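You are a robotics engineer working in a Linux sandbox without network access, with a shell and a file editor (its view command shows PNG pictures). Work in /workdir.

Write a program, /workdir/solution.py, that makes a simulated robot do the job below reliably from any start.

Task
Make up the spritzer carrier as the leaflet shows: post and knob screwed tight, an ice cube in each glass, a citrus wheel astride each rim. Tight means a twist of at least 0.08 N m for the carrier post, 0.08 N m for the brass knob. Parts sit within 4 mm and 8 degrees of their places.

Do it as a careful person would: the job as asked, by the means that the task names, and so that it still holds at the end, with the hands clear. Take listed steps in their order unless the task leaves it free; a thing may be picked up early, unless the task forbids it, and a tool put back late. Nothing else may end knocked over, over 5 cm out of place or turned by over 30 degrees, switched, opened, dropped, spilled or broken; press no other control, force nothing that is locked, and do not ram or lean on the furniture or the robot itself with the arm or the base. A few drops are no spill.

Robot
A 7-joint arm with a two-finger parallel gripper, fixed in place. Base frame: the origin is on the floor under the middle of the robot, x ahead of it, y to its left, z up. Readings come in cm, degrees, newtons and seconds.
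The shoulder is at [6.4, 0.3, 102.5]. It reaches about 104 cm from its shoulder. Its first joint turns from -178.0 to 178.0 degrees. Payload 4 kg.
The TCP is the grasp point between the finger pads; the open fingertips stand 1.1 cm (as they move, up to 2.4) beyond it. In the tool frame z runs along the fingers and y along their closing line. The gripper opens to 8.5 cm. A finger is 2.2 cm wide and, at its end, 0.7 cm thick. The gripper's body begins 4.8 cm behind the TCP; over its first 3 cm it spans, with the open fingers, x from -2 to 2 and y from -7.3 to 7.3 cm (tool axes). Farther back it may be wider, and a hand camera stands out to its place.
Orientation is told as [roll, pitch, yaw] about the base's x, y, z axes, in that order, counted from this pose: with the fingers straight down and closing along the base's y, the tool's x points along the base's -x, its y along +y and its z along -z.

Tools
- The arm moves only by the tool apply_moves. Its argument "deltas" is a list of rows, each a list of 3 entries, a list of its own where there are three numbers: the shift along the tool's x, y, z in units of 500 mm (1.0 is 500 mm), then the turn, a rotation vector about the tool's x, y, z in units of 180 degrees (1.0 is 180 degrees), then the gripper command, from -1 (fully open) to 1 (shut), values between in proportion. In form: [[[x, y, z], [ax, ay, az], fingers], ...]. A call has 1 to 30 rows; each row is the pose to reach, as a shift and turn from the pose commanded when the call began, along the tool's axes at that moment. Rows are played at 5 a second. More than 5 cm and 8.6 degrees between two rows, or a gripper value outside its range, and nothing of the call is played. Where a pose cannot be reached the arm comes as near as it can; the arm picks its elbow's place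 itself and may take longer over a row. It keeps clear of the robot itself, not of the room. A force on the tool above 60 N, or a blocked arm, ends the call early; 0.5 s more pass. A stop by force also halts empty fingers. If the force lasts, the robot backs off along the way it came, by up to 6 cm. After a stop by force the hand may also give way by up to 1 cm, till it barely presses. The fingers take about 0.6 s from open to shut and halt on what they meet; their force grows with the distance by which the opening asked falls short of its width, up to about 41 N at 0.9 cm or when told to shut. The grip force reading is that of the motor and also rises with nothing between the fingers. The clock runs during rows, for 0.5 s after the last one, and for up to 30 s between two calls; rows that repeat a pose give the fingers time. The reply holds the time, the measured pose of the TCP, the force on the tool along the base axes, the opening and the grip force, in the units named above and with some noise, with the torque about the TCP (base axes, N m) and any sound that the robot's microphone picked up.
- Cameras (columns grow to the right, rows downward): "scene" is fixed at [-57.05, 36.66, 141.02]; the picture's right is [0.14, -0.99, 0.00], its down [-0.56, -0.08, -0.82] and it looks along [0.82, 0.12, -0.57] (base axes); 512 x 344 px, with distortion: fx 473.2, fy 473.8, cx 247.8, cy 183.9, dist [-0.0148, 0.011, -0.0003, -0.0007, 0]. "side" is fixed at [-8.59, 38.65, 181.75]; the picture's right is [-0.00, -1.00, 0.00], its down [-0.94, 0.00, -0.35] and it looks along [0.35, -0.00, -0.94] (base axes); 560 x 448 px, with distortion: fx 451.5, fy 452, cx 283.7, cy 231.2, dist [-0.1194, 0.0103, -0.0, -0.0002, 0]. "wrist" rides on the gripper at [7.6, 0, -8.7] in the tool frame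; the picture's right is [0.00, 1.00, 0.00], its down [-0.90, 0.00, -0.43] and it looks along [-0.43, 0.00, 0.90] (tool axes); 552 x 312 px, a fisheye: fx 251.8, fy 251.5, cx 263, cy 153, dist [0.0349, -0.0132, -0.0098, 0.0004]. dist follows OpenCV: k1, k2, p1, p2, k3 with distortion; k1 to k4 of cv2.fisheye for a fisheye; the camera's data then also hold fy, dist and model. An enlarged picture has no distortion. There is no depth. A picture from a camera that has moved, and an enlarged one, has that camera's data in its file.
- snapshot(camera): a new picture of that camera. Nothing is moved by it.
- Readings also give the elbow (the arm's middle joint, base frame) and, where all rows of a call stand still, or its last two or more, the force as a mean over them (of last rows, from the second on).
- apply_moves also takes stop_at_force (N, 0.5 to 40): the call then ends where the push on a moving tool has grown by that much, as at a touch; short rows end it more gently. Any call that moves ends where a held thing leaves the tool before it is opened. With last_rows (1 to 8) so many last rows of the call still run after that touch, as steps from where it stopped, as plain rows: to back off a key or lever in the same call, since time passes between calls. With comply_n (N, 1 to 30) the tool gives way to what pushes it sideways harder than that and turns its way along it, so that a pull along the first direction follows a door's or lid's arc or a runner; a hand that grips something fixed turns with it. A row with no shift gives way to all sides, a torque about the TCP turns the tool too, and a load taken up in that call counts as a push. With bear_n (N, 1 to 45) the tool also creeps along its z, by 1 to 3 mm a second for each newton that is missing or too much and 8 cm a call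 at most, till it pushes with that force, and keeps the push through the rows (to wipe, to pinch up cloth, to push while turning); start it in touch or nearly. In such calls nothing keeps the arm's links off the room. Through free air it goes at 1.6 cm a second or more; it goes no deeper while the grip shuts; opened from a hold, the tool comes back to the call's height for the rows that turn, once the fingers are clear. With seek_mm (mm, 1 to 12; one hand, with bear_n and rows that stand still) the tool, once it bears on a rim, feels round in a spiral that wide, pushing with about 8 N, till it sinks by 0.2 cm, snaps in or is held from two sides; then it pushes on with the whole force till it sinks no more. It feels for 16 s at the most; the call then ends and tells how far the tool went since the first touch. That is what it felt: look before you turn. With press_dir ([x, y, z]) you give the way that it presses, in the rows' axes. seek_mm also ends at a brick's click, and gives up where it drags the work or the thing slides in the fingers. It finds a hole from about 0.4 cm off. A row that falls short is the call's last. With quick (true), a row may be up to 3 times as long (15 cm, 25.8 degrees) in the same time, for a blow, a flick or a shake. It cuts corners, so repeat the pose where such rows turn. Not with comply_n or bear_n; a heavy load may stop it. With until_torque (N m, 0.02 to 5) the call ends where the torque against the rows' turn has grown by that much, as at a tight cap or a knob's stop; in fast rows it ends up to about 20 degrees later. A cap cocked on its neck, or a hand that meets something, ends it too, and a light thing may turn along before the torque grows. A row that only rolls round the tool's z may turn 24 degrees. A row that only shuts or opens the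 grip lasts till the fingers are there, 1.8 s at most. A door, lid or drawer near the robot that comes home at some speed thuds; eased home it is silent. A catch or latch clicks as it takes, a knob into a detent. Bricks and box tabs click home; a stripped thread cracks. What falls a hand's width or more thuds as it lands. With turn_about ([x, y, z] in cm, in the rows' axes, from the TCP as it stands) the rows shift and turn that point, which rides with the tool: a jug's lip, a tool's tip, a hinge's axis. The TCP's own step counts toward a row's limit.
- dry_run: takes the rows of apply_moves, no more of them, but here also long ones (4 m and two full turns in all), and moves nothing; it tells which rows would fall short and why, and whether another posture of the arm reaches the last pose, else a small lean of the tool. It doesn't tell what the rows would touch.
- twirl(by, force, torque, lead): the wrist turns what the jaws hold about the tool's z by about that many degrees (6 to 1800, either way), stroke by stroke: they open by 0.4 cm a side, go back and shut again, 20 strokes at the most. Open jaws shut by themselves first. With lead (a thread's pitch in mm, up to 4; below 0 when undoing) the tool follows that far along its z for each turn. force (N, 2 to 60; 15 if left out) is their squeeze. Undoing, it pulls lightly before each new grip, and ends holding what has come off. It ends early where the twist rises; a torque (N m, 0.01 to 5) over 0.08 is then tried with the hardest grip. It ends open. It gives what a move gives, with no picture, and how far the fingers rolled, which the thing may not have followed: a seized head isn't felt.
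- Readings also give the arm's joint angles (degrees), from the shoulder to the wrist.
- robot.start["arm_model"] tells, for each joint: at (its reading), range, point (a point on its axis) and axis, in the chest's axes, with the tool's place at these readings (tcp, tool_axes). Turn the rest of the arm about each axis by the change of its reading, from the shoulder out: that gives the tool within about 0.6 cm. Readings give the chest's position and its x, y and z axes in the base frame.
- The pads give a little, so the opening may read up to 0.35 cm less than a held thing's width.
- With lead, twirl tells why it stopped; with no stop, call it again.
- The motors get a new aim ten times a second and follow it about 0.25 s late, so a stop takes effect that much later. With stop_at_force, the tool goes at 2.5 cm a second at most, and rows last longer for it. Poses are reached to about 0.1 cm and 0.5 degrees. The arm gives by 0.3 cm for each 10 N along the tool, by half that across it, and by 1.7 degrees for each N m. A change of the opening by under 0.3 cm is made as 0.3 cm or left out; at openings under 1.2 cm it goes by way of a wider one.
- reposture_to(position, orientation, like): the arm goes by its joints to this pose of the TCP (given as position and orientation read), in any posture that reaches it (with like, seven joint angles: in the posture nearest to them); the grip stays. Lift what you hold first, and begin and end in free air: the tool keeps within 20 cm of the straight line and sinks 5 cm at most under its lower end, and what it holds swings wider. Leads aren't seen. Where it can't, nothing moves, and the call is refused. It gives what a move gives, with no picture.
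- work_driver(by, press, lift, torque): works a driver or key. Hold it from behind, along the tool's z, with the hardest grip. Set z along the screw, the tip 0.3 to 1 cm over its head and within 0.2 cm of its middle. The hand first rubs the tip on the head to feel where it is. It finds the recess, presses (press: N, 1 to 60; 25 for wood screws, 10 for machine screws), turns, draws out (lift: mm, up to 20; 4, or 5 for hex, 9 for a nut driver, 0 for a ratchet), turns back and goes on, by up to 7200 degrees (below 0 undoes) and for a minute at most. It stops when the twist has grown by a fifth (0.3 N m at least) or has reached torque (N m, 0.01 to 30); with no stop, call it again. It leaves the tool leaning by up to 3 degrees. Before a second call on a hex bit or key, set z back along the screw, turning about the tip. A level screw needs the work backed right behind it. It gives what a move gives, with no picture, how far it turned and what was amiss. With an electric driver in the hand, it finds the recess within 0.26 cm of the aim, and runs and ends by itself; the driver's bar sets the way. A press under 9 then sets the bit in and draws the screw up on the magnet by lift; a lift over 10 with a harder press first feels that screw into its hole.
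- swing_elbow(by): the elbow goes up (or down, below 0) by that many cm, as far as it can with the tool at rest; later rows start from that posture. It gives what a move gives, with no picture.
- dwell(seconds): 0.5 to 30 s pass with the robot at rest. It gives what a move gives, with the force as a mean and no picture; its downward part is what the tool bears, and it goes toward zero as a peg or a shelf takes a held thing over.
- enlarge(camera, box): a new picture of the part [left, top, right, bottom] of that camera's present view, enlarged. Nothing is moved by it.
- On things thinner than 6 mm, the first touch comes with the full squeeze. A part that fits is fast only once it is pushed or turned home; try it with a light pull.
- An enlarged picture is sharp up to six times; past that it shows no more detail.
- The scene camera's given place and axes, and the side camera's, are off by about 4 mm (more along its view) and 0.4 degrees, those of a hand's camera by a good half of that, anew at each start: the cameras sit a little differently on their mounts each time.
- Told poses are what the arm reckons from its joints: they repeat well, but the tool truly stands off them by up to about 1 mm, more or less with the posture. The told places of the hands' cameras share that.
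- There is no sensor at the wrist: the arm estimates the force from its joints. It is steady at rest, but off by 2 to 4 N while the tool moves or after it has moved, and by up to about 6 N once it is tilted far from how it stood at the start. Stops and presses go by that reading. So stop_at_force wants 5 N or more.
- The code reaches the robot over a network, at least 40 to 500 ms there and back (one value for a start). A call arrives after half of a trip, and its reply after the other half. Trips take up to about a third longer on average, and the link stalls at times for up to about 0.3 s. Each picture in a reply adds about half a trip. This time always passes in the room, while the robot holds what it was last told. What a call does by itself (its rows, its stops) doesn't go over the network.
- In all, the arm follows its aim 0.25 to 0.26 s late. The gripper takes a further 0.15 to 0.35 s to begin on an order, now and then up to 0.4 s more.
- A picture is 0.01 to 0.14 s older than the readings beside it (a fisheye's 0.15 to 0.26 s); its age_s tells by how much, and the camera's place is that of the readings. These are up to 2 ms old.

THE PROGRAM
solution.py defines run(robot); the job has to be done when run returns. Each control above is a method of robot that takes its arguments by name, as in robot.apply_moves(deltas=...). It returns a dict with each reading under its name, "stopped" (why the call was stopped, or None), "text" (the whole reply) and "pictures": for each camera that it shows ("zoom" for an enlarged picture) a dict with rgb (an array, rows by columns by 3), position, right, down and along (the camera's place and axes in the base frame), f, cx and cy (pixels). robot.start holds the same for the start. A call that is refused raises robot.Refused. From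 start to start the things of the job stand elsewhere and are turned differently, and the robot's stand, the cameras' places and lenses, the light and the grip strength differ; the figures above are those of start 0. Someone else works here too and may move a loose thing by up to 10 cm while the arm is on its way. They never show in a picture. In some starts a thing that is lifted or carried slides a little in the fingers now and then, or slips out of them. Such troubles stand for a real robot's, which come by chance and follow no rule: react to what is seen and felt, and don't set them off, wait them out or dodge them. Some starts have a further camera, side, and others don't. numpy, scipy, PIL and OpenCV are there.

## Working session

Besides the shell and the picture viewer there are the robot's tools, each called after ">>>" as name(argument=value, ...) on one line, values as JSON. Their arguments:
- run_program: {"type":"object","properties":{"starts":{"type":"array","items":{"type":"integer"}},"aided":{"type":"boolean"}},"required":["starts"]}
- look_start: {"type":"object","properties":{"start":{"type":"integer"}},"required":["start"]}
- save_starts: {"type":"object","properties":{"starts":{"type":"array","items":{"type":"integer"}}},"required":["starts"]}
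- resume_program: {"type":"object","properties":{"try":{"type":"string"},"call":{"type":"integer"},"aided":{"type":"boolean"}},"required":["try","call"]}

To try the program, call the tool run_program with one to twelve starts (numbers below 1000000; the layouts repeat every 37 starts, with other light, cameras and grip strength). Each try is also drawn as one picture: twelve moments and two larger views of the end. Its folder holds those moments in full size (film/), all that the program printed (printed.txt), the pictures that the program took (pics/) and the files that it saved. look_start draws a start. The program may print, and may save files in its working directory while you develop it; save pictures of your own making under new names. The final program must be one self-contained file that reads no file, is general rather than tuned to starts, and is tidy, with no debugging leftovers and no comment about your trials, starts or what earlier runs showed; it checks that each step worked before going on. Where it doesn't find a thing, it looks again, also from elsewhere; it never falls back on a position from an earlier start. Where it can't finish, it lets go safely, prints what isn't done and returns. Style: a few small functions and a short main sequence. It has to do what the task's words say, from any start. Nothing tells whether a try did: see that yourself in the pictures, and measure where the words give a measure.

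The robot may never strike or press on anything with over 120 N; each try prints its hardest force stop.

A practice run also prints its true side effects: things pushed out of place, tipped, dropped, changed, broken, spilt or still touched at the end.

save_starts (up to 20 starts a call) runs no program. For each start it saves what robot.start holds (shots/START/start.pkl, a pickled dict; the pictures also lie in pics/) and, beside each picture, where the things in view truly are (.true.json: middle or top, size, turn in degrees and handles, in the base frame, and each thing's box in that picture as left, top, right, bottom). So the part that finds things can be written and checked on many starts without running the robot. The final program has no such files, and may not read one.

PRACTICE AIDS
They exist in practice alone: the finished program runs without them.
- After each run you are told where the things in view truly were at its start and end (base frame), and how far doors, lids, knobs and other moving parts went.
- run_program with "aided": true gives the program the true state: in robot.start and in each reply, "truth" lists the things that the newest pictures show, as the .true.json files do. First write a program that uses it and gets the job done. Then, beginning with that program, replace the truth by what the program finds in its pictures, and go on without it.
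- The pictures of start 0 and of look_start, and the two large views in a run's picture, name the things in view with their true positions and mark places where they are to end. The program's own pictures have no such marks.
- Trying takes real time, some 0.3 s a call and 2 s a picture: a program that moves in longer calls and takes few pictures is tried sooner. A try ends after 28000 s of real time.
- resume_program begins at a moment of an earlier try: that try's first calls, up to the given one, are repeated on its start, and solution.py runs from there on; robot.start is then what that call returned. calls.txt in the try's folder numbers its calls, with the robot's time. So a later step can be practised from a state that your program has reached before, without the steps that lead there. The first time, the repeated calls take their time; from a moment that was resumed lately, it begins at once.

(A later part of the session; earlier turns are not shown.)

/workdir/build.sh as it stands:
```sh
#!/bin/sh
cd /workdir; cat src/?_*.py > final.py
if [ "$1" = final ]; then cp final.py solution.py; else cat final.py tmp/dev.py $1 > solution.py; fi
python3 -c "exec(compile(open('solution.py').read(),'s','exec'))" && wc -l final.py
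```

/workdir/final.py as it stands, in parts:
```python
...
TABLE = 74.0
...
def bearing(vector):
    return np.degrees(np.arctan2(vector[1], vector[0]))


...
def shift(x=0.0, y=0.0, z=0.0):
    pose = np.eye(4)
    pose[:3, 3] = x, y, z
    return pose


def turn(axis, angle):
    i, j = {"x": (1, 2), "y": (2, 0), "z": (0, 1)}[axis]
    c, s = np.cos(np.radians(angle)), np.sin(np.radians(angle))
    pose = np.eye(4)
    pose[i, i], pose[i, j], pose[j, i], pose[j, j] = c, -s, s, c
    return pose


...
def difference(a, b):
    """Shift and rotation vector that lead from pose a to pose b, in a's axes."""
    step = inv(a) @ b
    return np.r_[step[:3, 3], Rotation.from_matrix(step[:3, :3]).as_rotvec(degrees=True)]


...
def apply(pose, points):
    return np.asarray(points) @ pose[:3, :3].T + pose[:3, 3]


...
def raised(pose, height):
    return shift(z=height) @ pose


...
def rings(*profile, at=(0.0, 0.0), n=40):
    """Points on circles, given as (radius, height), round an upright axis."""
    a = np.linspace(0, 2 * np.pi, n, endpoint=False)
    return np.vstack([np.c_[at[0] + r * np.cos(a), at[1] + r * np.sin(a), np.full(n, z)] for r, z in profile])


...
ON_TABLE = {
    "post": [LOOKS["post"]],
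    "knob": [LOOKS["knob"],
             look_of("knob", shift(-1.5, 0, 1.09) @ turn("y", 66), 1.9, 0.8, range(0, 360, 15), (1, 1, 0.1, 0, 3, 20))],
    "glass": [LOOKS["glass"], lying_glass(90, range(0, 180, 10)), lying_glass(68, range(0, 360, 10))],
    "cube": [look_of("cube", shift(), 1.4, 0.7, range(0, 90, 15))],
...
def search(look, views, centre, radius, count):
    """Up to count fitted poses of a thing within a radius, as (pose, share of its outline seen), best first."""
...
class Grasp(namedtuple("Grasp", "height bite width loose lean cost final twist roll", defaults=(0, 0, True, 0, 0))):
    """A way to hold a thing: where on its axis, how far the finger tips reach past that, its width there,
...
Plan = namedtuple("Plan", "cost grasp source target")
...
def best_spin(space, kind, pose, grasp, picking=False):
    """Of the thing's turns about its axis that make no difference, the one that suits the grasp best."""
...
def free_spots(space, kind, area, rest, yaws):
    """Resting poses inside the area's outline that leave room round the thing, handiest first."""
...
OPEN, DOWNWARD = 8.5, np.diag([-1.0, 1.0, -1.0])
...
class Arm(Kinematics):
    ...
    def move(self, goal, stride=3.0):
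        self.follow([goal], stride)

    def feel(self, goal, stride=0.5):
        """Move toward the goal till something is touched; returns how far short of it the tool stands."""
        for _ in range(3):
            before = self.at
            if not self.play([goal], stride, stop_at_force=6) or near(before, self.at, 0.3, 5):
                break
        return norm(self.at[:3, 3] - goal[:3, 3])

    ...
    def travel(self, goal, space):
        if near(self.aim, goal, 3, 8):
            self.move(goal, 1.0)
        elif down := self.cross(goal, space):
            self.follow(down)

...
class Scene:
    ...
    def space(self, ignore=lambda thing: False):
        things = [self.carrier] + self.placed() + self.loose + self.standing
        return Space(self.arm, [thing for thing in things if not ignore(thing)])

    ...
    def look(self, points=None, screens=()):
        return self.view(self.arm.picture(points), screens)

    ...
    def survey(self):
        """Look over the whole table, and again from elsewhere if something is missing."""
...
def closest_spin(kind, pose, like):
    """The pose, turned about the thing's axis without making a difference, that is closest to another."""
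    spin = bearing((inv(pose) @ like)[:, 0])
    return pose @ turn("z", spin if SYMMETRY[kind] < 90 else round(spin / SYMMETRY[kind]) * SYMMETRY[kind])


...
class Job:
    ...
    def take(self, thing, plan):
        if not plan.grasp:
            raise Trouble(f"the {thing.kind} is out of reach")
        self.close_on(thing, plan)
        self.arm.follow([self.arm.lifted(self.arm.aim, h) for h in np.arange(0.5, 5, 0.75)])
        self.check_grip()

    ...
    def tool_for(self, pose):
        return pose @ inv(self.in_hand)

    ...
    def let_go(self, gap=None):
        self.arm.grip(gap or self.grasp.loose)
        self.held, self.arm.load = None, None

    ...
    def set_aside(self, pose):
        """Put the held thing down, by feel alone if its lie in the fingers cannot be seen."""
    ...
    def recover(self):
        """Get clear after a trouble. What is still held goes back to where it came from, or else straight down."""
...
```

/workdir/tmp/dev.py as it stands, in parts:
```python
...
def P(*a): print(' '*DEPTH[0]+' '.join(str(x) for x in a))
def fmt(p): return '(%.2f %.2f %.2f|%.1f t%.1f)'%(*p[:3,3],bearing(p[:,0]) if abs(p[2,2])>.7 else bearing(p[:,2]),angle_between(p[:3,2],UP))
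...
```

```bash
cd /workdir && cat src/c_vision.py; cat tmp/dev.py
```

```text
# ---------------------------------------------------------------- vision
# A thing is known by outlines: parts whose picture stands out in a colour channel by some contrast.

Outline = namedtuple("Outline", "parts channel contrast")
# A look is a thing in one resting pose. It is sought by its signs in a plan at some height and at
# these yaws; then its outlines are fitted with some play.
Look = namedtuple("Look", "outlines signs rest height blur yaws play")
FLAT, ROUND = (1, 1, 0, 0, 0, 10), (1, 1, 0, 0, 0, 0)
OUTLINES = {
    "carrier": [Outline(SHAPES["carrier"], "warm", 0.5), Outline([rings((2.98, DECK), at=at) for at in POCKETS], "dark", 0.25)],
    "post": [Outline(SHAPES["post"], "warm", 0.5)],
    "knob": [Outline(SHAPES["knob"], "yellow", 0.9)],
    "glass": [Outline([rings((2.9, GLASS_HEIGHT))], "dark", 0.3), Outline([rings((2.62, GLASS_HEIGHT))], "light", 0.3)],
    "cube": [Outline(SHAPES["cube"], "cool", 0.1)],
    "wheel": [Outline(SHAPES["wheel"], "yellow", 0.8)],
    "leaflet": [Outline(SHAPES["leaflet"][:1], "light", 0.4)],
}
MARKS = {"post": [Outline([rings((1.5, 0), (1.5, 1.5))], "yellow", 0.7)], "cube": [Outline([rings((0.8, 1.4))], "berry", 0.15)]}


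def look_of(kind, rest, height, blur, yaws=(0,), play=FLAT):
    return Look(OUTLINES[kind], OUTLINES[kind] + MARKS.get(kind, []), rest, height, blur, yaws, play)


def lying_glass(tilt, yaws):
    """A glass on its side, or with one end up on something, shows only faint edges."""
    rest = shift(z=2.9 * np.sin(np.radians(tilt)) + 4.25 * np.cos(np.radians(tilt))) @ turn("y", tilt)
    return Look([Outline(SHAPES["glass"], "dark", 0.1)], [Outline(SHAPES["glass"], "edges", 0.01)],
                rest @ shift(z=-4.25), rest[2, 3], 1.0, yaws, (1, 1, 0.3, 0, 5, 10))


# Things as they are laid out.
LOOKS = {
    "carrier": look_of("carrier", shift(), DECK, 1.5, range(0, 90, 6)),
    "post": look_of("post", shift(-6.75, 0, 1.5) @ turn("y", 91), 1.5, 0.8, range(0, 360, 8), (1, 1, 0.1, 0, 1.5, 10)),
    "knob": look_of("knob", shift(), 2.2, 0.8, play=ROUND),
    "glass": look_of("glass", shift(), GLASS_HEIGHT, 0.35, play=ROUND),
    "cube": look_of("cube", shift(z=0.5), 1.9, 0.7, range(0, 90, 15)),
    "wheel": look_of("wheel", shift(z=2.95), 3.6, 0.8, range(0, 180, 15)),
    "leaflet": look_of("leaflet", shift(), 0.0, 1.5),
}
# Things on the bare table, as they are set down there and as they may lie after a fall.
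ON_TABLE = {
    "post": [LOOKS["post"]],
    "knob": [LOOKS["knob"],
             look_of("knob", shift(-1.5, 0, 1.09) @ turn("y", 66), 1.9, 0.8, range(0, 360, 15), (1, 1, 0.1, 0, 3, 20))],
    "glass": [LOOKS["glass"], lying_glass(90, range(0, 180, 10)), lying_glass(68, range(0, 360, 10))],
    "cube": [look_of("cube", shift(), 1.4, 0.7, range(0, 90, 15))],
    "wheel": [look_of("wheel", shift(z=2.38), 3.0, 0.8, range(0, 180, 15)),
              look_of("wheel", shift(z=0.4) @ turn("x", 90), 0.8, 0.8, play=ROUND)],
}


def colour_cast(pictures):
    """The camera's tint, as log ratios of red to green and green to blue, taken from the grey table."""
    logs = np.log(np.concatenate([p["rgb"][:2 * len(p["rgb"]) // 3].reshape(-1, 3) for p in pictures]) + 4.0)
    return np.median(logs[:, :2] - logs[:, 1:], axis=0)


def camera_pose(picture):
    return np.vstack([np.c_[picture["right"], picture["down"], picture["along"], picture["position"]], [0, 0, 0, 1]])


def edges(rgb):
    light = np.log(cv2.GaussianBlur(rgb.astype(np.float32), (0, 0), 0.8) + 4).mean(axis=2)
    return np.minimum(abs(light - cv2.GaussianBlur(light, (0, 0), 2.5)), 0.05)


class View:
    """An enlarged picture from the hand's camera. The mount corrects the camera's told place, screens hide
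    parts of the view, and edges that an earlier picture from the same place shows too are left out."""

    def __init__(self, picture, cast, mount, screens):
        self.told, self.mount = camera_pose(picture), mount
        self.f, self.centre = picture["f"], np.array([picture["cx"], picture["cy"]])
        logs = np.log(cv2.GaussianBlur(picture["rgb"].astype(np.float32), (0, 0), 0.8) + 4)
        red, yellow = logs[..., 0] - logs[..., 1] - float(cast[0]), logs[..., 1] - logs[..., 2] - float(cast[1])
        light = logs.mean(axis=2)
        self.channels = {"light": light, "dark": -light, "red": red, "yellow": np.clip(yellow, 0, 1),
                         "warm": np.clip(red + np.minimum(yellow, 0.4), -0.1, 0.7),
                         "cool": np.clip(-yellow - np.minimum(red, 0), -0.1, 0.25),
                         "berry": np.clip(red - yellow, -0.05, 0.3), "edges": edges(picture["rgb"])}
        if "earlier" in picture:
            old = cv2.dilate(cv2.GaussianBlur(edges(picture["earlier"]), (0, 0), 1), np.ones((3, 3)))
            self.channels["edges"] = np.maximum(self.channels["edges"] - old, 0)
        self.clear = np.pad(np.ones(np.array(light.shape) - 2, np.float32), 1)
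        for part in screens:
            corners = np.clip(self.project(part), -5e3, 5e3).astype(np.int32)
            cv2.fillConvexPoly(self.clear, cv2.convexHull(corners), 0)
        self.clear = cv2.erode(self.clear, np.ones((11, 11)))

    def project(self, points):
        seen = apply(inv(self.told @ self.mount), points)
        return self.centre + self.f * seen[..., :2] / np.maximum(seen[..., 2:], 0.5)

    def read(self, channel, pixels):
        image = self.clear if channel == "clear" else self.channels[channel]
        return cv2.remap(image, pixels.astype(np.float32), None, cv2.INTER_LINEAR, borderMode=cv2.BORDER_REPLICATE)

    def silhouette(self, parts, pose):
        """Points of the parts that make their visible outline, and its outward normals in the picture."""
        hulls = []
        for part in parts:
            pixels = self.project(apply(pose, part)).astype(np.float32)
            order = cv2.convexHull(pixels, returnPoints=False).ravel()
            hulls.append((part[order], pixels[order]))
        points, normals = [], []
        for own, (corners, pixels) in enumerate(hulls):
            sides = np.roll(pixels, -1, axis=0) - pixels
            lengths = norm(sides, axis=1) + 1e-6
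            marks = np.r_[0, np.cumsum(lengths)]
            along = np.linspace(0, marks[-1], int(np.clip(marks[-1] / 5, 8, 120)), endpoint=False)
            i = np.searchsorted(marks, along, side="right") - 1
            share = ((along - marks[i]) / lengths[i])[:, None]
            point = corners[i] * (1 - share) + np.roll(corners, -1, axis=0)[i] * share
            pixel = self.project(apply(pose, point))
            keep = self.read("clear", pixel[None])[0] > 0.5
            for other, (_, hull) in enumerate(hulls):
                if other != own:
                    keep &= [cv2.pointPolygonTest(hull, tuple(p), True) < -1.5 for p in pixel]
            points.append(point[keep])
            normals.append((sides[i, ::-1] * [1, -1] / lengths[i, None])[keep])
        return np.vstack(points), np.vstack(normals)

    def trace(self, outline, pose, reach):
        """The picture's edges within reach of an outline, or None where too little of it is in view."""
        points, normals = self.silhouette(outline.parts, pose)
        if len(points) < 6:
            return None
        scale = self.f / max(apply(inv(self.told) @ pose, points)[:, 2].mean(), 1.0)
        width = int(np.clip(reach * scale, 2, 80))
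        offsets = np.arange(-width - 3, width + 3.1, 0.5)
        pixels = self.project(apply(pose, points))
        across = pixels[:, None] + offsets[:, None] * normals[:, None]
        profile = sum(self.read(outline.channel, across + k * (normals[:, ::-1] * [1, -1])[:, None])
                      for k in (-1.5, 0, 1.5)) / 3
        slope = -8 * ndimage.gaussian_filter1d(profile, 2.0, axis=1, order=1)[:, 5:-5] / outline.contrast
        before, peak, after = slope[:, :-2], slope[:, 1:-1], slope[:, 2:]
        merit = (peak >= before) * (peak > after) * peak * (1 - 0.3 * (offsets[6:-6] / width) ** 2)
        best = np.arange(len(merit)), merit.argmax(axis=1)
        place = offsets[6 + best[1]] + 0.25 * ((before - after) / np.minimum(before - 2 * peak + after, -1e-6))[best]
        is_edge = merit[best] > 0.25
        return Trace(self, points, normals, pixels + (place * is_edge)[:, None] * normals, is_edge, scale)


class Trace(namedtuple("Trace", "view points normals pixels is_edge scale")):
    def misses(self, pose):
        """How far the outline at this pose lies from the edges, in units of what they can tell."""
        apart = ((self.view.project(apply(pose, self.points)) - self.pixels) * self.normals).sum(axis=1)
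        return np.where(self.is_edge, apart / (0.7 + 0.03 * self.scale), 100.0)


def settle(misses, start, spread, slack):
    """Robust least squares; spread tells how far each unknown is expected to stray from zero."""
    x, stiffness = start.copy(), 1 / np.maximum(spread, 1e-6) ** 2
    for _ in range(4):
        r = misses(x)
        slopes = np.stack([(misses(x + 1e-3 * e) - r) / 1e-3 if s else 0 * r
                           for e, s in zip(np.eye(len(x)), spread)], axis=1)
        weights = 0.2 / (1 + (r / slack) ** 2) ** 2
        x -= np.linalg.solve(slopes.T * weights @ slopes + np.diag(stiffness), slopes.T @ (weights * r) + stiffness * x)
    return x


def fit(outlines, views, pose, spread, reach, pivot=None):
    """Move the pose about the pivot till the outlines lie on the pictures' edges. Twelve spreads instead
    of six fit the camera's mount too. Returns the pose and the share of the outline that met an edge."""
    pivot = pose if pivot is None else pivot
    spread, mount = np.array(spread, float), views[0].mount

    def placed(x):
        if len(x) > 6:
            for view in views:
                view.mount = mount @ nudge(x[6:])
        return pivot @ nudge(x[:6]) @ inv(pivot) @ pose

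    def misses(x):
        where = placed(x)
        return np.concatenate([trace.misses(where) for trace in traces])

    x = np.zeros(len(spread))
    for stride in np.geomspace(reach, 0.12, 4):
        traces = [t for view in views for o in outlines if (t := view.trace(o, placed(x), stride))]
        if not traces:
            return pose, 0.0
        x = settle(misses, x, spread, 1 + 10 * stride)
    hits = abs(misses(x)) < 2
    return placed(x), hits.sum() / (len(hits) + 5)


def seen_from_above(views, channel, grid):
    """The views' mean picture on a level grid of points, and where any of them shows it."""
    total, count = 0.0, 0.0
    for view in views:
        pixels = view.project(grid)
        clear = view.read("clear", pixels)
        total, count = total + clear * view.read(channel, pixels), count + clear
    seen = count > 0.5
    nearest = ndimage.distance_transform_edt(~seen, return_distances=False, return_indices=True)
    return (total / np.maximum(count, 0.5))[tuple(nearest)], seen


def stencil(outline, pose, blur, step):
    """A filter that gives 1 where the outline's plan stands out by its contrast."""
    plans = [apply(pose, part)[:, :2] for part in outline.parts]
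    grid = level_grid((0, 0), max(abs(plan).max() for plan in plans) + 3 * blur, 1.0, step)
    image = np.clip(0.5 - np.min([outside(plan, grid) for plan in plans], axis=0) / step, 0, 1).astype(np.float32)
    edge = image - cv2.GaussianBlur(image, (0, 0), blur / step)
    return edge / (edge * image).sum() / outline.contrast


def level_grid(centre, radius, height, step):
    steps = step * np.arange(-int(radius / step), int(radius / step) + 1)
    x, y = np.meshgrid(centre[0] + steps, centre[1] + steps)
    return np.dstack([x, y, np.full_like(x, height)])


def search(look, views, centre, radius, count):
    """Up to count fitted poses of a thing within a radius, as (pose, share of its outline seen), best first."""
    step = min(look.blur / 2, 0.5)
    size = max(norm(apply(look.rest, part)[:, :2], axis=1).max() for o in look.outlines for part in o.parts)
    grid = level_grid(centre, radius + size, TABLE + look.height, step)
    plans = [seen_from_above(views, outline.channel, grid) for outline in look.signs]
    scores = np.array([np.min([cv2.filter2D(plan, -1, stencil(o, turn("z", yaw) @ look.rest, look.blur, step))
                               for o, (plan, _) in zip(look.signs, plans)], axis=0) for yaw in look.yaws])
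    score = scores.max(axis=0) * plans[0][1] * (norm(grid[..., :2] - centre[:2], axis=2) <= radius)
    found = []
    while len(found) < count and score.max() > 0.15:
        cell = np.unravel_index(score.argmax(), score.shape)
        frame = shift(*grid[cell][:2], TABLE) @ turn("z", look.yaws[scores[:, cell[0], cell[1]].argmax()])
        found.append(fit(look.outlines, views, frame @ look.rest, look.play, look.blur, frame))
        score[norm(grid - grid[cell], axis=2) < max(2.5, size / 2)] = 0
    return sorted(found, key=lambda item: -item[1])


def find_slot(views, pose):
    """The wheel's pose, rolled till its slot lies on the dullest spoke of the face in view."""
    angles, total = np.arange(0, 360, 2), 0.0
    spokes = np.array([apply(turn("y", angle), [(0, 0, -r) for r in (0.8, 1.1, 1.4, 1.7)]) for angle in angles])
    for view in views:
        camera = apply(inv(pose), view.told[:3, 3])
        pixels = view.project(apply(pose, spokes + [0, 0.39 * np.sign(camera[1]), 0]))
        weight = view.read("clear", pixels).min() * (camera[1] / norm(camera)) ** 2
        total = total + weight * (view.read("light", pixels) + view.read("yellow", pixels)).mean(axis=1)
    return pose @ turn("y", angles[ndimage.gaussian_filter1d(total, 4, mode="wrap").argmin()])


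def find_foot(views, pose):
    """The lying glass's pose, end for end if the thick foot, which bends the light more, is at its other end."""
    poses = pose, pose @ shift(z=GLASS_HEIGHT) @ turn("y", 180)
    band = np.array([box((0,), np.linspace(-2.4, 2.4, 25), np.linspace(0.4, 1.4, 11))])
    return max(poses, key=lambda pose: seen_from_above(views, "edges", apply(pose, band))[0].mean())
# development wrapper: logs calls, fits and truth; appended after the program
import sys,pickle,time,traceback
np.set_printoptions(precision=2,suppress=True,linewidth=200,sign=' ')
T0=time.time(); _run=run; REC=[]; DEPTH=[0]; LAST={}
def P(*a): print(' '*DEPTH[0]+' '.join(str(x) for x in a))
def fmt(p): return '(%.2f %.2f %.2f|%.1f t%.1f)'%(*p[:3,3],bearing(p[:,0]) if abs(p[2,2])>.7 else bearing(p[:,2]),angle_between(p[:3,2],UP))
KNOWN=('time','position','orientation','wrist_force','mean force','torque','finger_gap','grasp_force','joint angles','elbow','chest position','chest axes',"joints allow a turn about the tool's z of")
class Proxy:
    def __init__(s,r): s._r=r; s.start=r.start; s.Refused=r.Refused; s.n=0
    def __getattr__(s,name):
        f=getattr(s._r,name)
        def call(**kw):
            r=f(**kw); s.n+=1
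            if name=='enlarge':
                LAST['truth']=r.get('truth'); P('#%d pic%d'%(s.n,len(REC)),kw['box'])
                z=dict(r['pictures']['zoom']); z['rgb']=cv2.imencode('.png',z['rgb'])[1]
                REC.append(dict(z,tool=JOB.arm.at,gap=JOB.arm.reply['finger_gap'],truth=r.get('truth'),where=[f.name for f in traceback.extract_stack()[:-1] if f.name not in('w','call')][-6:],
                    held=JOB.held and (JOB.held.kind,JOB.in_hand.copy(),tuple(JOB.grasp)),carrier=JOB.scene.carrier and JOB.scene.carrier.pose.copy(),mount=JOB.scene.mount,cast=JOB.scene.cast,filled=[p.filled for p in JOB.scene.places]))
            else:
                extra=[l[:110] for l in r['text'].split('\n') if l.split(':')[0] not in KNOWN and l.strip()]
                P('#%d'%s.n,name[:7],len(kw.get('deltas',[])) or '',{k:v for k,v in kw.items() if k not in('deltas','position','orientation','like')} or '','t',r.get('time'),'r%d'%(time.time()-T0),r.get('position'),'F',r.get('wrist_force'),'gap',r.get('finger_gap'),r.get('grasp_force'),'q'+','.join('%d'%q for q in r.get('joint angles',[])),extra or '')
            return r
        return call
def logged(owner,name,before=None,after=None):
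    f=getattr(owner,name) if owner else globals()[name]
    def w(*a,**k):
        if before: P(name,before(*a,**k))
        DEPTH[0]+=bool(before)
        try: r=f(*a,**k)
        except Trouble as e:
            if not getattr(e,'told',0): P('TROUBLE in',name,e); e.told=1
            raise
        finally: DEPTH[0]-=bool(before)
        if after and (t:=after(r,*a,**k)): P('->',name,t)
        return r
    setattr(owner,name,w) if owner else globals().__setitem__(name,w)
def true_of(kind,xyz):
    ts=[t for t in LAST.get('truth') or [] if kind in t['name'].split()[-1]]
    if not ts: return ''
    t=min(ts,key=lambda t:norm(np.array(t['centre'])-xyz)); return 'TRUE %s y%s t%s z%s'%(t['centre'],t['yaw'],t['tilt'],t['foot_top_z'])
_search=search
def search(*a,**k):
    LAST['quiet']=1
    try: r=_search(*a,**k)
    finally: LAST['quiet']=0
    P('search',[k for k,l in OUTLINES.items() if l is a[0].outlines],a[0].height,' '.join('%.0f,%.0f:%.2f'%(*p[:2,3],q) for p,q in r[:8])); return r
logged(None,'fit',after=lambda r,o,v,p,*a,**k: None if LAST.get('quiet') or 1 else '%s q%.2f moved %s'%(fmt(r[0]),r[1],np.r_[r[0][:3,3]-p[:3,3],difference(p,r[0])[3:]]))
logged(Scene,'survey',lambda s:'',lambda r,s:'mount %s carrier %s '%(difference(np.eye(4),s.mount),fmt(s.carrier.pose))+' '.join((t.flavour or t.kind)+fmt(t.pose) for t in s.loose+s.standing[:1]))
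logged(Scene,'find_strays',lambda s,k,p:k)
logged(Scene,'adopt',after=lambda r,s,t,v:s.area is not None and '%s %s %s %s'%(t.flavour or t.kind,t.middle,fmt(t.pose),true_of(t.kind,t.middle)))
logged(Scene,'sight',after=lambda r,s,t,*a:qs()[-5:]+'%s %s'%(t.middle,true_of(t.kind,t.middle)))
logged(Scene,'track_carrier',after=lambda r,s,*a,**k:qs()+fmt(s.carrier.pose)+true_of('carrier',s.carrier.middle))
logged(Scene,'judge',after=lambda r,s,p,v:'%s %s %s %s off %s %s'%(p.name,p.filled,p.done,qs(),difference(s.target(p),p.seen),true_of(p.kind,Thing(p.kind,s.target(p)).middle)))
OFF={}
logged(Scene,'judge',after=lambda r,s,p,v:OFF.__setitem__((p.kind,p.pocket),difference(s.target(p),p.seen)))
logged(Job,'fill',lambda s,p:'==== %s %s'%(p.name,fmt(s.scene.target(p))))
logged(Job,'close_on',lambda s,t,p:'%s %s cost %.1f %s'%(t.kind,fmt(t.pose),p.cost,tuple(p.grasp or ())))
_fit=fit
def fit(*a,**k):
    r=_fit(*a,**k); LAST['q']=(LAST.get('q',[])+['%.2f'%r[1]])[-4:]; return r
def qs():
    q=LAST.pop('q',[]); return 'q'+','.join(q)+' '
logged(Job,'measure_held',after=lambda r,s,*a:qs()+'%s vs plan %s %s'%(Thing(s.held.kind,s.arm.at@s.in_hand).middle,difference(np.eye(4),s.in_hand@s.grasp.tool),true_of(s.held.kind,s.arm.at[:3,3])))
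logged(Job,'lower',after=lambda r,s,p,sp:'%.2f'%((s.arm.at@s.in_hand)[2,3]-s.scene.target(p)[2,3]))
logged(Arm,'seek',lambda s:'')
for n in ('put','set_aside','screw','line_up','recover','make_room','turn_ice','shake_ice','reseat'):
    if hasattr(Job,n): logged(Job,n,lambda *a,**k:'')
_init=Job.__init__
def _i(s,r):
    global JOB; JOB=s; _init(s,r)
Job.__init__=_i
def run(robot):
    out=sys.stdout; sys.stdout=open('log.txt','w',buffering=1); t=time.time(); msg=''
    try: _run(Proxy(robot))
    except Exception: traceback.print_exc(file=sys.stdout); msg=traceback.format_exc().strip().split('\n')[-1]
    pickle.dump(REC,open('rec.pkl','wb')); print('real',time.time()-t); sys.stdout=out
    tr=[];cur=''
    for l in open('log.txt'):
        if '====' in l: cur=l.split('====')[1].split('(')[0].strip()
        if l.strip() in('turn_ice','shake_ice','reseat','seek','make_room'): tr.append(l.strip())
        if 'TROUBLE' in l: tr.append(cur+':'+l.strip()[11:60])
    print(sum(p.done for p in JOB.scene.places),'done',int(time.time()-t),'s',msg,tr,' '.join('%s %.2f/%.0f'%(k[0][0],norm(o[:2]),wrap(o[5],90)) for k,o in sorted(OFF.items()) if k[0] in('cube','wheel')))
```

```bash
cd /workdir && cat tmp/mks.py; echo ----; cut -c1-300 tmp/s.py | head -40; echo ----; cat tmp/cubes.py; echo ----; cat tmp/chk.py; echo ---; cat tmp/sub.py; cat tmp/lg.sh; ls tmp | tr '\n' ' '; ls runs | tr '\n' ' '
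```

```text
# mks.py run picture-index: writes tmp/s.py with the state needed after a resume
exec(open('/workdir/tmp/off.py').read())
import pickle,json,re
run,i=sys.argv[1],int(sys.argv[2])
st=pickle.load(open('/workdir/shots/%d/start.pkl'%(int(run.split('start')[1])%37),'rb'))
r=pickle.load(open('/workdir/runs/%s/rec.pkl'%run,'rb'))[i]
cam=inv(r['tool'])@camera_pose(r)
w=json.load(open('/workdir/runs/%s/pics/000_wrist.json'%run)); s=json.load(open('/workdir/runs/%s/pics/000_scene.json'%run))
lf=[float(x) for x in re.search(r'leaflet\((\S+) (\S+) \S+\|(\S+)',open('/workdir/runs/%s/log.txt'%run).read()).groups()]
open('/workdir/tmp/s.py','w').write('''
def resumed(robot):
    S=%r; S["pictures"]["wrist"]["rgb"]=np.zeros((312,552,3))
    robot.start=dict(S,**{k:v for k,v in robot.start.items() if k!='pictures'})
    job=Job(robot); sc=job.scene; job.arm.camera=np.array(%r)
    sc.mount,sc.cast=np.array(%r),np.array(%r); sc.carrier=Thing('carrier',np.array(%r))
    sc.standing=[Thing('leaflet',shift(%f,%f,74)@turn('z',%f))]
    for p,f in zip(sc.places,%r):
        p.filled=f; p.done=f and p.kind in STUDS
        if f: sc.begun.add(p.kind)
    return job
'''%({'arm_model':st['arm_model'],'chest position':st['chest position'],'pictures':{'wrist':w,'scene':s}},cam.tolist(),r['mount'].tolist(),r['cast'].tolist(),r['carrier'].tolist(),*lf,r['filled']))
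----

def resumed(robot):
    S={'arm_model': {'at': [74.59, 19.0, -4.95, 82.25, 1.65, 78.84, 100.44], 'range': [[-175.0, 175.0], [-126.0, 126.0], [-175.0, 175.0], [2.0, 145.0], [-175.0, 175.0], [-117.0, 117.0], [-175.0, 175.0]], 'point': [[6.0, 0.0, -12.84], [6.52, -0.14, 0.0], [8.95, 6.29, 19.89], [10.14, 13.01, 39.8], [13
    robot.start=dict(S,**{k:v for k,v in robot.start.items() if k!='pictures'})
    job=Job(robot); sc=job.scene; job.arm.camera=np.array([[-0.0004871951982856477, -0.9022963999623731, -0.4311746203029369, 7.5321829566202325], [1.0000340456781152, -0.000159074144689349, -0.0006067857817450032, 0.04222087453318579], [0.00042441194577497133, -0.43112573723956366, 0.90228430032758
    sc.mount,sc.cast=np.array([[0.9999963668963011, 0.00010992809959028515, 0.0026933455053663523, -0.1503661976376851], [-0.0001107310807069007, 0.9999999494709181, 0.00029798790094866836, 0.16280698779258637], [-0.002693312612030424, -0.00029828505538625273, 0.99999632853986, 0.0478343114933995], 
    sc.standing=[Thing('leaflet',shift(46.930000,72.820000,74)@turn('z',-45.200000))]
    for p,f in zip(sc.places,[True, True, np.True_, False, False, np.True_, False, False, True, False, False, np.True_, False, False]):
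        p.filled=f; p.done=f and p.kind in STUDS
        if f: sc.begun.add(p.kind)
    return job
----
import sys,re
for run in sys.argv[1:]:
    out=[];cur=None;last=None
    for l in open('/workdir/runs/%s/log.txt'%run):
        if '====' in l:
            cur=[] if '= cube' in l else None
            if cur is not None: out.append(cur); last='drop'
        if cur is None: continue
        if l.strip() in('shake_ice','turn_ice'): last=l.strip()[0]
        m=re.search(r'judge cube.*off \[([^\]]*)\]',l)
        if m and last and l.startswith(' '):
            v=[float(x) for x in m.group(1).split()]; cur.append('%s(%.2f,%.2f,%.0f)'%(last[0],v[0],v[1],v[5])); last=None
    print(run[4:]); [print('   ',' '.join(c)) for c in out if c]
----
# chk.py: paste "truly, at the end" text on stdin; prints worst offsets against the leaflet's places
import sys,re,numpy as np
for line in sys.stdin:
    T=[(n.strip(),np.array([float(x) for x in p.split(',')]),float(a)) for n,p,a in re.findall(r'([a-z ]+) middle \[([^\]]+)\], turned (\S+) deg',line)]
    if not T: continue
    c,ya=[(p,a) for n,p,a in T if n.endswith('spritzer carrier')][0]
    r=np.radians(ya); M=np.array([[np.cos(r),np.sin(r)],[-np.sin(r),np.cos(r)]]); out=[]
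    for n,p,a in T:
        l=M@(p-c)[:2]; s=np.sign(l)
        if 'cube' in n: out.append('c%.2f/%.0f'%(np.linalg.norm(l-5.39*s),(a-ya+45)%90-45))
        if 'wheel' in n: out.append('%s%d%d %.2f/%.0f z%.1f'%(n[:2],*(s>0),np.linalg.norm(l-(5.39+2.73/2**.5)*s),(a-ya-np.degrees(np.arctan2(s[1],s[0]))+90)%180-90,p[2]))
    print(' '.join(out))
---
def sub(f,a,b):
    f='/workdir/'+f; s=open(f).read(); assert s.count(a)==1,(f,a,s.count(a)); open(f,'w').write(s.replace(a,b))
def between(f,a,b,new):
    f='/workdir/'+f; s=open(f).read(); i=s.index(a); j=s.index(b,i) if b else len(s); open(f,'w').write(s[:i]+new+s[j:])
#!/bin/sh
# brief log: lg.sh run [pattern]
awk '/^ *#/ && !/stopped|heard|swing|twirl|repost/ {next} /^ *search/ {next} /^ *(put|line_up) *$/ {next} {print}' /workdir/runs/$1/log.txt | sed 's/; the commanded pose.*//; s/the force on the tool changed by as much as was asked/touch/; s/{[^}]*}//; s/  */ /g' | cut -c1-${2:-175}
a.png arm0.py b.png cal.py chaos.py chk.py cubes.py d.py dev.py e1.py exp.py g.py kin.py leaf.py leaflets.pkl lg.sh lib0.py m_scene0.png m_scene1.png m_scene2.png m_scene3.png m_side0.png m_side1.png m_side2.png m_side3.png mc.py mc.txt mc2.py mks.py mm.py mont.py o1.py o1.txt o2.py o2.txt o3.py o4.py off.py pt.py rec.py s.py s38.py sub.py t.py t1.py t2.py t3.py t4.py truth.py vis0.py vt.py w.py x.py x1.py x2.py x3.py x4.py x5.py x6.py x7.py x8.py x9.py 003_start0 004_start0 005_start0 006_start0 007_start0 008_start0 008_start17 008_start2 008_start8 009_start0 010_start0 011_start0 012_start0 013_start0 013_start3 014_start3 014_start5 015_start5 016_start5 017_start5 018_start5 019_start5 020_start5 021_start5 022_start5 023_start5 024_start5 025_start1 025_start2 025_start4 025_start6 026_start5 027_start5 028_start3 029_start4 029_start7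 030_start7 031_start7 032_start9 033_start38 033_start45 033_start48 033_start50 034_start38 034_start45 035_start38 036_start38 037_start38 038_start38 039_start45 040_start45 041_start38 042_start38 043_start85 043_start87 044_start54 044_start59 044_start61 044_start63 045_start61 046_start54 047_start66 047_start67 048_start61 049_start67 050_start84 050_start86 050_start88 050_start89 050_start90 050_start92 
```

```bash
cd /workdir && python3 tmp/cubes.py 050_start88 050_start89 050_start90 050_start92 050_start86 2>&1 | cut -c1-200 | head -80; awk '/==== cube/{c++} c==1' runs/050_start88/log.txt | cut -c1-210 | head -50
```

```text
start88
    d(-0.09,-0.50,5) s(-0.02,-0.02,5)
    d(0.17,0.21,-3)
    d(0.09,0.00,3)
    d(-0.06,0.03,0)
start89
    d(0.17,0.37,4) s(-0.02,-0.72,4) s(0.09,-0.44,4) s(-0.08,-0.09,4)
    d(-0.21,-0.02,-0)
    d(0.02,-0.01,3)
    d(-0.68,0.03,-13) s(-0.38,0.18,-16) s(-0.38,0.12,-16) s(-0.09,-0.08,-16) t(-0.13,-0.05,0)
start90
    d(0.04,0.54,-6) s(-0.01,0.24,-6) t(-0.13,0.25,-0)
    d(-0.34,-0.50,44) s(0.51,0.63,-44) s(0.25,0.43,45) s(0.26,0.40,45) s(-0.02,0.01,45) t(-0.09,-0.01,0)
    d(-0.13,0.48,12) s(0.27,-0.60,10) s(0.12,-0.39,10) s(-0.02,-0.32,10) s(0.05,0.01,10) t(-0.06,-0.06,0)
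    d(-0.06,0.11,-0)
start92
    d(-0.48,0.07,5) s(-0.23,0.09,5)
    d(-0.05,-0.47,-7) s(0.14,-0.02,-7) t(0.11,0.04,-0)
    d(0.05,-0.04,0)
    d(0.01,-0.01,3)
start86
    d(0.00,0.10,1)
    d(0.06,0.02,0)
    d(-0.01,-0.16,-1)
    d(0.11,0.07,-0)
fill ==== cube (42.92 45.80 76.10|135.8 t0.0)
 close_on cube (57.39 15.72 74.50|51.6 t0.0) cost 1.0 (2.35, 0.45, 2.8, 4.2, 0, 0.0, True, 0, 0)
  #154 apply_m 22  t 589.9 r259 [57.44, 15.69, 96.55] F [-1.3, -1.3, 0.6] gap 8.51 0.0 q18,34,3,73,-2,72,36 
  #155 apply_m 5  t 591.5 r260 [57.37, 15.65, 87.62] F [-1.9, -0.8, 0.5] gap 8.51 0.0 q18,39,2,81,-2,58,36 
  #156 pic37 [203, 67, 323, 186]
  -> sight 0.96 [ 57.33  15.75  75.9 ] 
  #157 apply_m 2  t 593.3 r261 [57.32, 15.76, 86.21] F [0.0, -1.4, 3.0] gap 4.19 0.1 q18,40,2,82,-1,56,36 
  #158 apply_m 15 {'stop_at_force': 6} t 597.0 r263 [57.33, 15.77, 78.7] F [-0.1, -1.0, 2.8] gap 4.19 0.0 q18,46,2,86,-2,46,37 
  #159 apply_m 5  t 599.2 r264 [57.34, 15.77, 78.75] F [-0.6, 0.1, 1.8] gap 2.65 6.4 q18,47,2,85,-2,47,37 
 #160 apply_m 7  t 601.2 r265 [57.29, 15.76, 83.02] F [1.2, -0.4, 0.8] gap 2.65 5.8 q18,43,2,84,-2,53,37 
 put 
  line_up 
   #161 apply_m 22  t 606.5 r268 [42.82, 45.73, 99.66] F [0.8, -1.4, 1.5] gap 2.65 6.6 q60,41,22,56,-14,84,-86 
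   #162 apply_m 5  t 608.1 r270 [42.84, 45.75, 90.43] F [0.3, -2.1, -0.2] gap 2.65 6.6 q62,45,22,67,-16,70,-84 
   #163 pic38 [199, 0, 429, 229]
   -> track_carrier q0.86 (43.03 38.18 74.00|135.8 t0.0)
   #164 pic39 [220, 145, 306, 231]
   -> measure_held q0.80,0.80,0.80,0.82 [ 42.8   45.73  87.36] vs plan [-0.02  0.04  0.2   0.18  0.16 -0.12] 
   #165 apply_m 3  t 610.0 r273 [42.94, 45.8, 88.79] F [-2.0, -1.9, 0.9] gap 2.65 6.2 q61,46,22,68,-17,68,-84 
  #166 apply_m 15 {'stop_at_force': 6} t 613.6 r275 [42.88, 45.82, 85.85] F [-1.9, -0.8, 1.3] gap 2.65 6.6 q61,48,21,70,-17,64,-83 
  -> lower 5.28
  #167 apply_m 5  t 615.4 r275 [42.88, 45.82, 85.86] F [-1.2, -1.9, 1.3] gap 3.01 0.1 q61,48,21,70,-17,64,-83 
  #168 apply_m 7  t 617.5 r276 [42.99, 45.77, 94.84] F [-1.6, -2.1, 1.3] gap 3.01 0.0 q61,43,22,62,-15,77,-84 
 #169 apply_m 22  t 622.6 r278 [43.06, 40.15, 96.83] F [-0.2, -0.7, 2.4] gap 8.51 0.0 q34,30,-12,81,-2,59,47 
 #170 pic40 [147, 31, 379, 262]
 -> track_carrier q0.94 (43.02 38.17 74.00|135.8 t0.0)
 -> judge cube True False q0.89,0.89,0.36  off [-0.09 -0.5   0.    0.    0.    4.67] 
 shake_ice 
  close_on glass (42.92 45.80 75.20|135.8 t0.0) cost 0.5 (6.7, 1.7, 5.8, 7.6, 0, 0.0, True, 0, 0)
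   #171 apply_m 8  t 626.7 r281 [42.92, 45.77, 96.59] F [-0.7, -2.4, 1.7] gap 8.51 0.0 q42,43,-18,59,13,79,77 
   #172 apply_m 4  t 628.3 r282 [42.92, 45.78, 91.14] F [-1.2, -2.5, 1.5] gap 8.51 0.1 q42,45,-18,65,13,71,76 
   #173 pic41 [191, 55, 334, 197]
   -> sight 0.94 [ 43.    45.81  79.45] 
   #174 apply_m 2  t 629.6 r283 [43.04, 45.79, 89.62] F [-0.4, -0.8, 1.3] gap 7.63 0.0 q42,46,-18,66,14,69,75 
   #175 apply_m 15 {'stop_at_force': 6} t 633.2 r284 [42.94, 45.81, 82.09] F [0.9, -0.6, 1.4] gap 7.63 0.0 q43,51,-16,71,14,59,75 
   #176 apply_m 5  t 635.3 r285 [42.93, 45.88, 82.16] F [-1.2, -1.0, 1.5] gap 5.72 35.6 q43,51,-16,71,14,59,74 
  #177 apply_m 26  t 641.1 r289 [42.98, 45.85, 86.38] F [-0.6, -1.4, -0.9] gap 5.72 35.2 q42,48,-17,69,14,64,75 
  put 
   line_up 
    #178 apply_m 2  t 642.1 r289 [42.87, 45.87, 86.2] F [0.2, -0.7, -0.6] gap 5.72 36.1 q42,48,-17,68,14,65,75 
    #179 pic42 [78, 46, 333, 301]
    -> track_carrier q0.91 (43.02 38.17 74.00|135.8 t0.0)
    #180 pic43 [167, 104, 359, 296]
    -> measure_held q0.96,0.96,0.15,0.20 [ 42.94  45.83  83.56] vs plan [-0.1   0.04 -0.04  0.07  0.46  0.13] 
    #181 apply_m 3  t 644.0 r292 [42.9, 45.86, 84.32] F [0.5, -1.4, -1.6] gap 5.72 35.6 q42,49,-17,70,15,61,74 
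   #182 apply_m 13 {'stop_at_force': 6} t 647.6 r294 [42.86, 45.84, 82.18] F [0.1, -1.4, 1.4] gap 5.72 36.3 q42,51,-16,71,15,59,74 ['stopped in row 13: the force on the tool changed by as much as was asked; the
   #183 apply_m 2 {'stop_at_force': 6} t 648.6 r295 [42.87, 45.83, 82.17] F [-0.3, -2.4, 4.6] gap 5.72 35.6 q42,51,-16,71,15,59,74 
   -> lower 0.08
   #184 apply_m 5  t 651.1 r296 [42.87, 45.84, 82.18] F [0.2, -1.2, 1.4] gap 7.69 0.0 q42,51,-16,71,15,59,74 
   #185 apply_m 7  t 653.1 r297 [42.75, 45.82, 90.9] F [1.2, -3.7, 1.9] gap 7.69 0.0 q42,45,-18,65,14,70,75 
```

```bash
cd /workdir && cat > tmp/y1.py <<'E'
MODES=[(2.45,3.0,0.45),(2.45,3.3,0.45),(2.45,2.85,0.45),(2.45,4.2,0.45),(2.45,3.0,0.1),(2.45,3.3,0.1)]
def _run(robot):
    global ICE_GRIP
    job=Job(robot); sc=job.scene; arm=job.arm
    sc.survey()
    cubes=[t for t in sc.loose if t.kind=='cube']
    spot=next(free_spots(sc.space(),'cube',sc.area,shift(),(0,)))
    P('spot',fmt(spot))
    res={m:[] for m in MODES}
    k=0
    for cube in cubes[:3]:
      try:
        for n in range(25):
            m=MODES[k%len(MODES)]; k+=1
            ICE_GRIP=m[0]
            g=Grasp(2.35,m[2],2.8,4.2)
            sp=sc.space(lambda o:o is cube or o.kind=='dish')
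            c,src=best_spin(sp,'cube',cube.pose,g,True)
            job.take(cube,Plan(0,g,src,src))
            h=5.25-(0.45-m[2])
            if n==0: arm.travel(job.tool_for(raised(spot,h+3)),sc.space())
            arm.move(job.tool_for(raised(spot,h+1)))
            if n==24:
                spot2=spot; job.set_aside(spot); cube.look=ON_TABLE['cube'][0]
                spot=next(free_spots(sc.space(),'cube',sc.area,shift(),(0,))); break
            arm.feel(job.tool_for(raised(spot,h)),0.2)
            exp=arm.at@job.in_hand
            job.let_go(m[1]); arm.gap=OPEN
            arm.move(raised(arm.aim,4))
            cube.look=ON_TABLE['cube'][0]
            v=sc.look(apply(spot,rings((4,0),(4,3))))
            f=search(cube.look,[v],spot[:3,3],4,1)
            cube.pose=closest_spin('cube',f[0][0],spot); sc.loose.append(cube)
            d=difference(shift(*exp[:2,3],TABLE)@turn('z',bearing(exp[:,0])),cube.pose)
            t=difference(spot,exp)
            P('DROP',m,'q%.2f'%f[0][1],d[[0,1,5]],'tilt',t[3:5])
      except Trouble as e:
        P('fail',e); job.recover()
E
./build.sh tmp/y1.py
```

```text
1468 final.py
```

>>> run_program(starts=[88])

```text
start 88: the program ran to its end; ended at 185 s after 100 calls; force stops 0; side effects: none; picture: runs/051_start88/film.png
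truly, at the start (base frame, cm): spritzer carrier middle [43.0, 38.3, 76.0], turned -41.0 degrees; spritzer glass middle [18.8, 36.8, 78.2], turned -130.0 degrees; berry ice cube middle [48.9, 15.5, 75.9], turned -49.0 degrees; lime wheel middle [62.3, 32.8, 76.9], turned 31.0 degrees; spritzer glass middle [30.9, 27.4, 78.2], turned 97.0 degrees; berry ice cube middle [53.3, 11.4, 75.9], turned -45.0 degrees; lemon wheel middle [65.0, 28.3, 76.9], turned 31.0 degrees; spritzer glass middle [19.3, 74.1, 78.2], turned 152.0 degrees; berry ice cube middle [53.0, 19.9, 75.9], turned -41.0 degrees; lime wheel middle [67.7, 23.9, 76.9], turned 31.0 degrees; spritzer glass middle [6.1, 52.3, 78.2], turned 148.0 degrees; berry ice cube middle [57.4, 15.7, 75.9], turned -37.0 degrees; lemon wheel middle [70.4, 19.4, 76.9], turned 31.0 degrees; carrier post middle [29.4, 54.9, 75.4], turned -88.0 degrees; brass knob middle [10.3, 42.7, 75.6], turned -2.0 degrees; ice dish middle [53.2, 15.6, 74.6], turned -43.0 degrees
truly, at the end (base frame, cm): spritzer carrier middle [43.0, 38.3, 76.0], turned -41.0 degrees; spritzer glass middle [18.8, 36.8, 78.2], turned -130.0 degrees; berry ice cube middle [18.2, 55.3, 75.4], turned -100.0 degrees; lime wheel middle [62.3, 32.8, 76.9], turned 31.0 degrees; spritzer glass middle [30.9, 27.4, 78.2], turned 97.0 degrees; berry ice cube middle [53.3, 11.4, 75.9], turned -45.0 degrees; lemon wheel middle [65.0, 28.3, 76.9], turned 31.0 degrees; spritzer glass middle [19.3, 74.1, 78.2], turned 152.0 degrees; berry ice cube middle [53.0, 19.9, 75.9], turned -41.0 degrees; lime wheel middle [67.7, 23.9, 76.9], turned 31.0 degrees; spritzer glass middle [6.1, 52.3, 78.2], turned 148.0 degrees; berry ice cube middle [57.4, 15.7, 75.9],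 turned -37.0 degrees; lemon wheel middle [70.4, 19.4, 76.9], turned 31.0 degrees; carrier post middle [29.4, 54.9, 75.4], turned -88.0 degrees; brass knob middle [10.3, 42.7, 75.6], turned -2.0 degrees; leaflet middle [59.4, 58.6, 87.3], turned -46.0 degrees
0 done 84 s  [':close_on the arm fell short', ':close_on the arm fell short', ':close_on the arm fell short']
```

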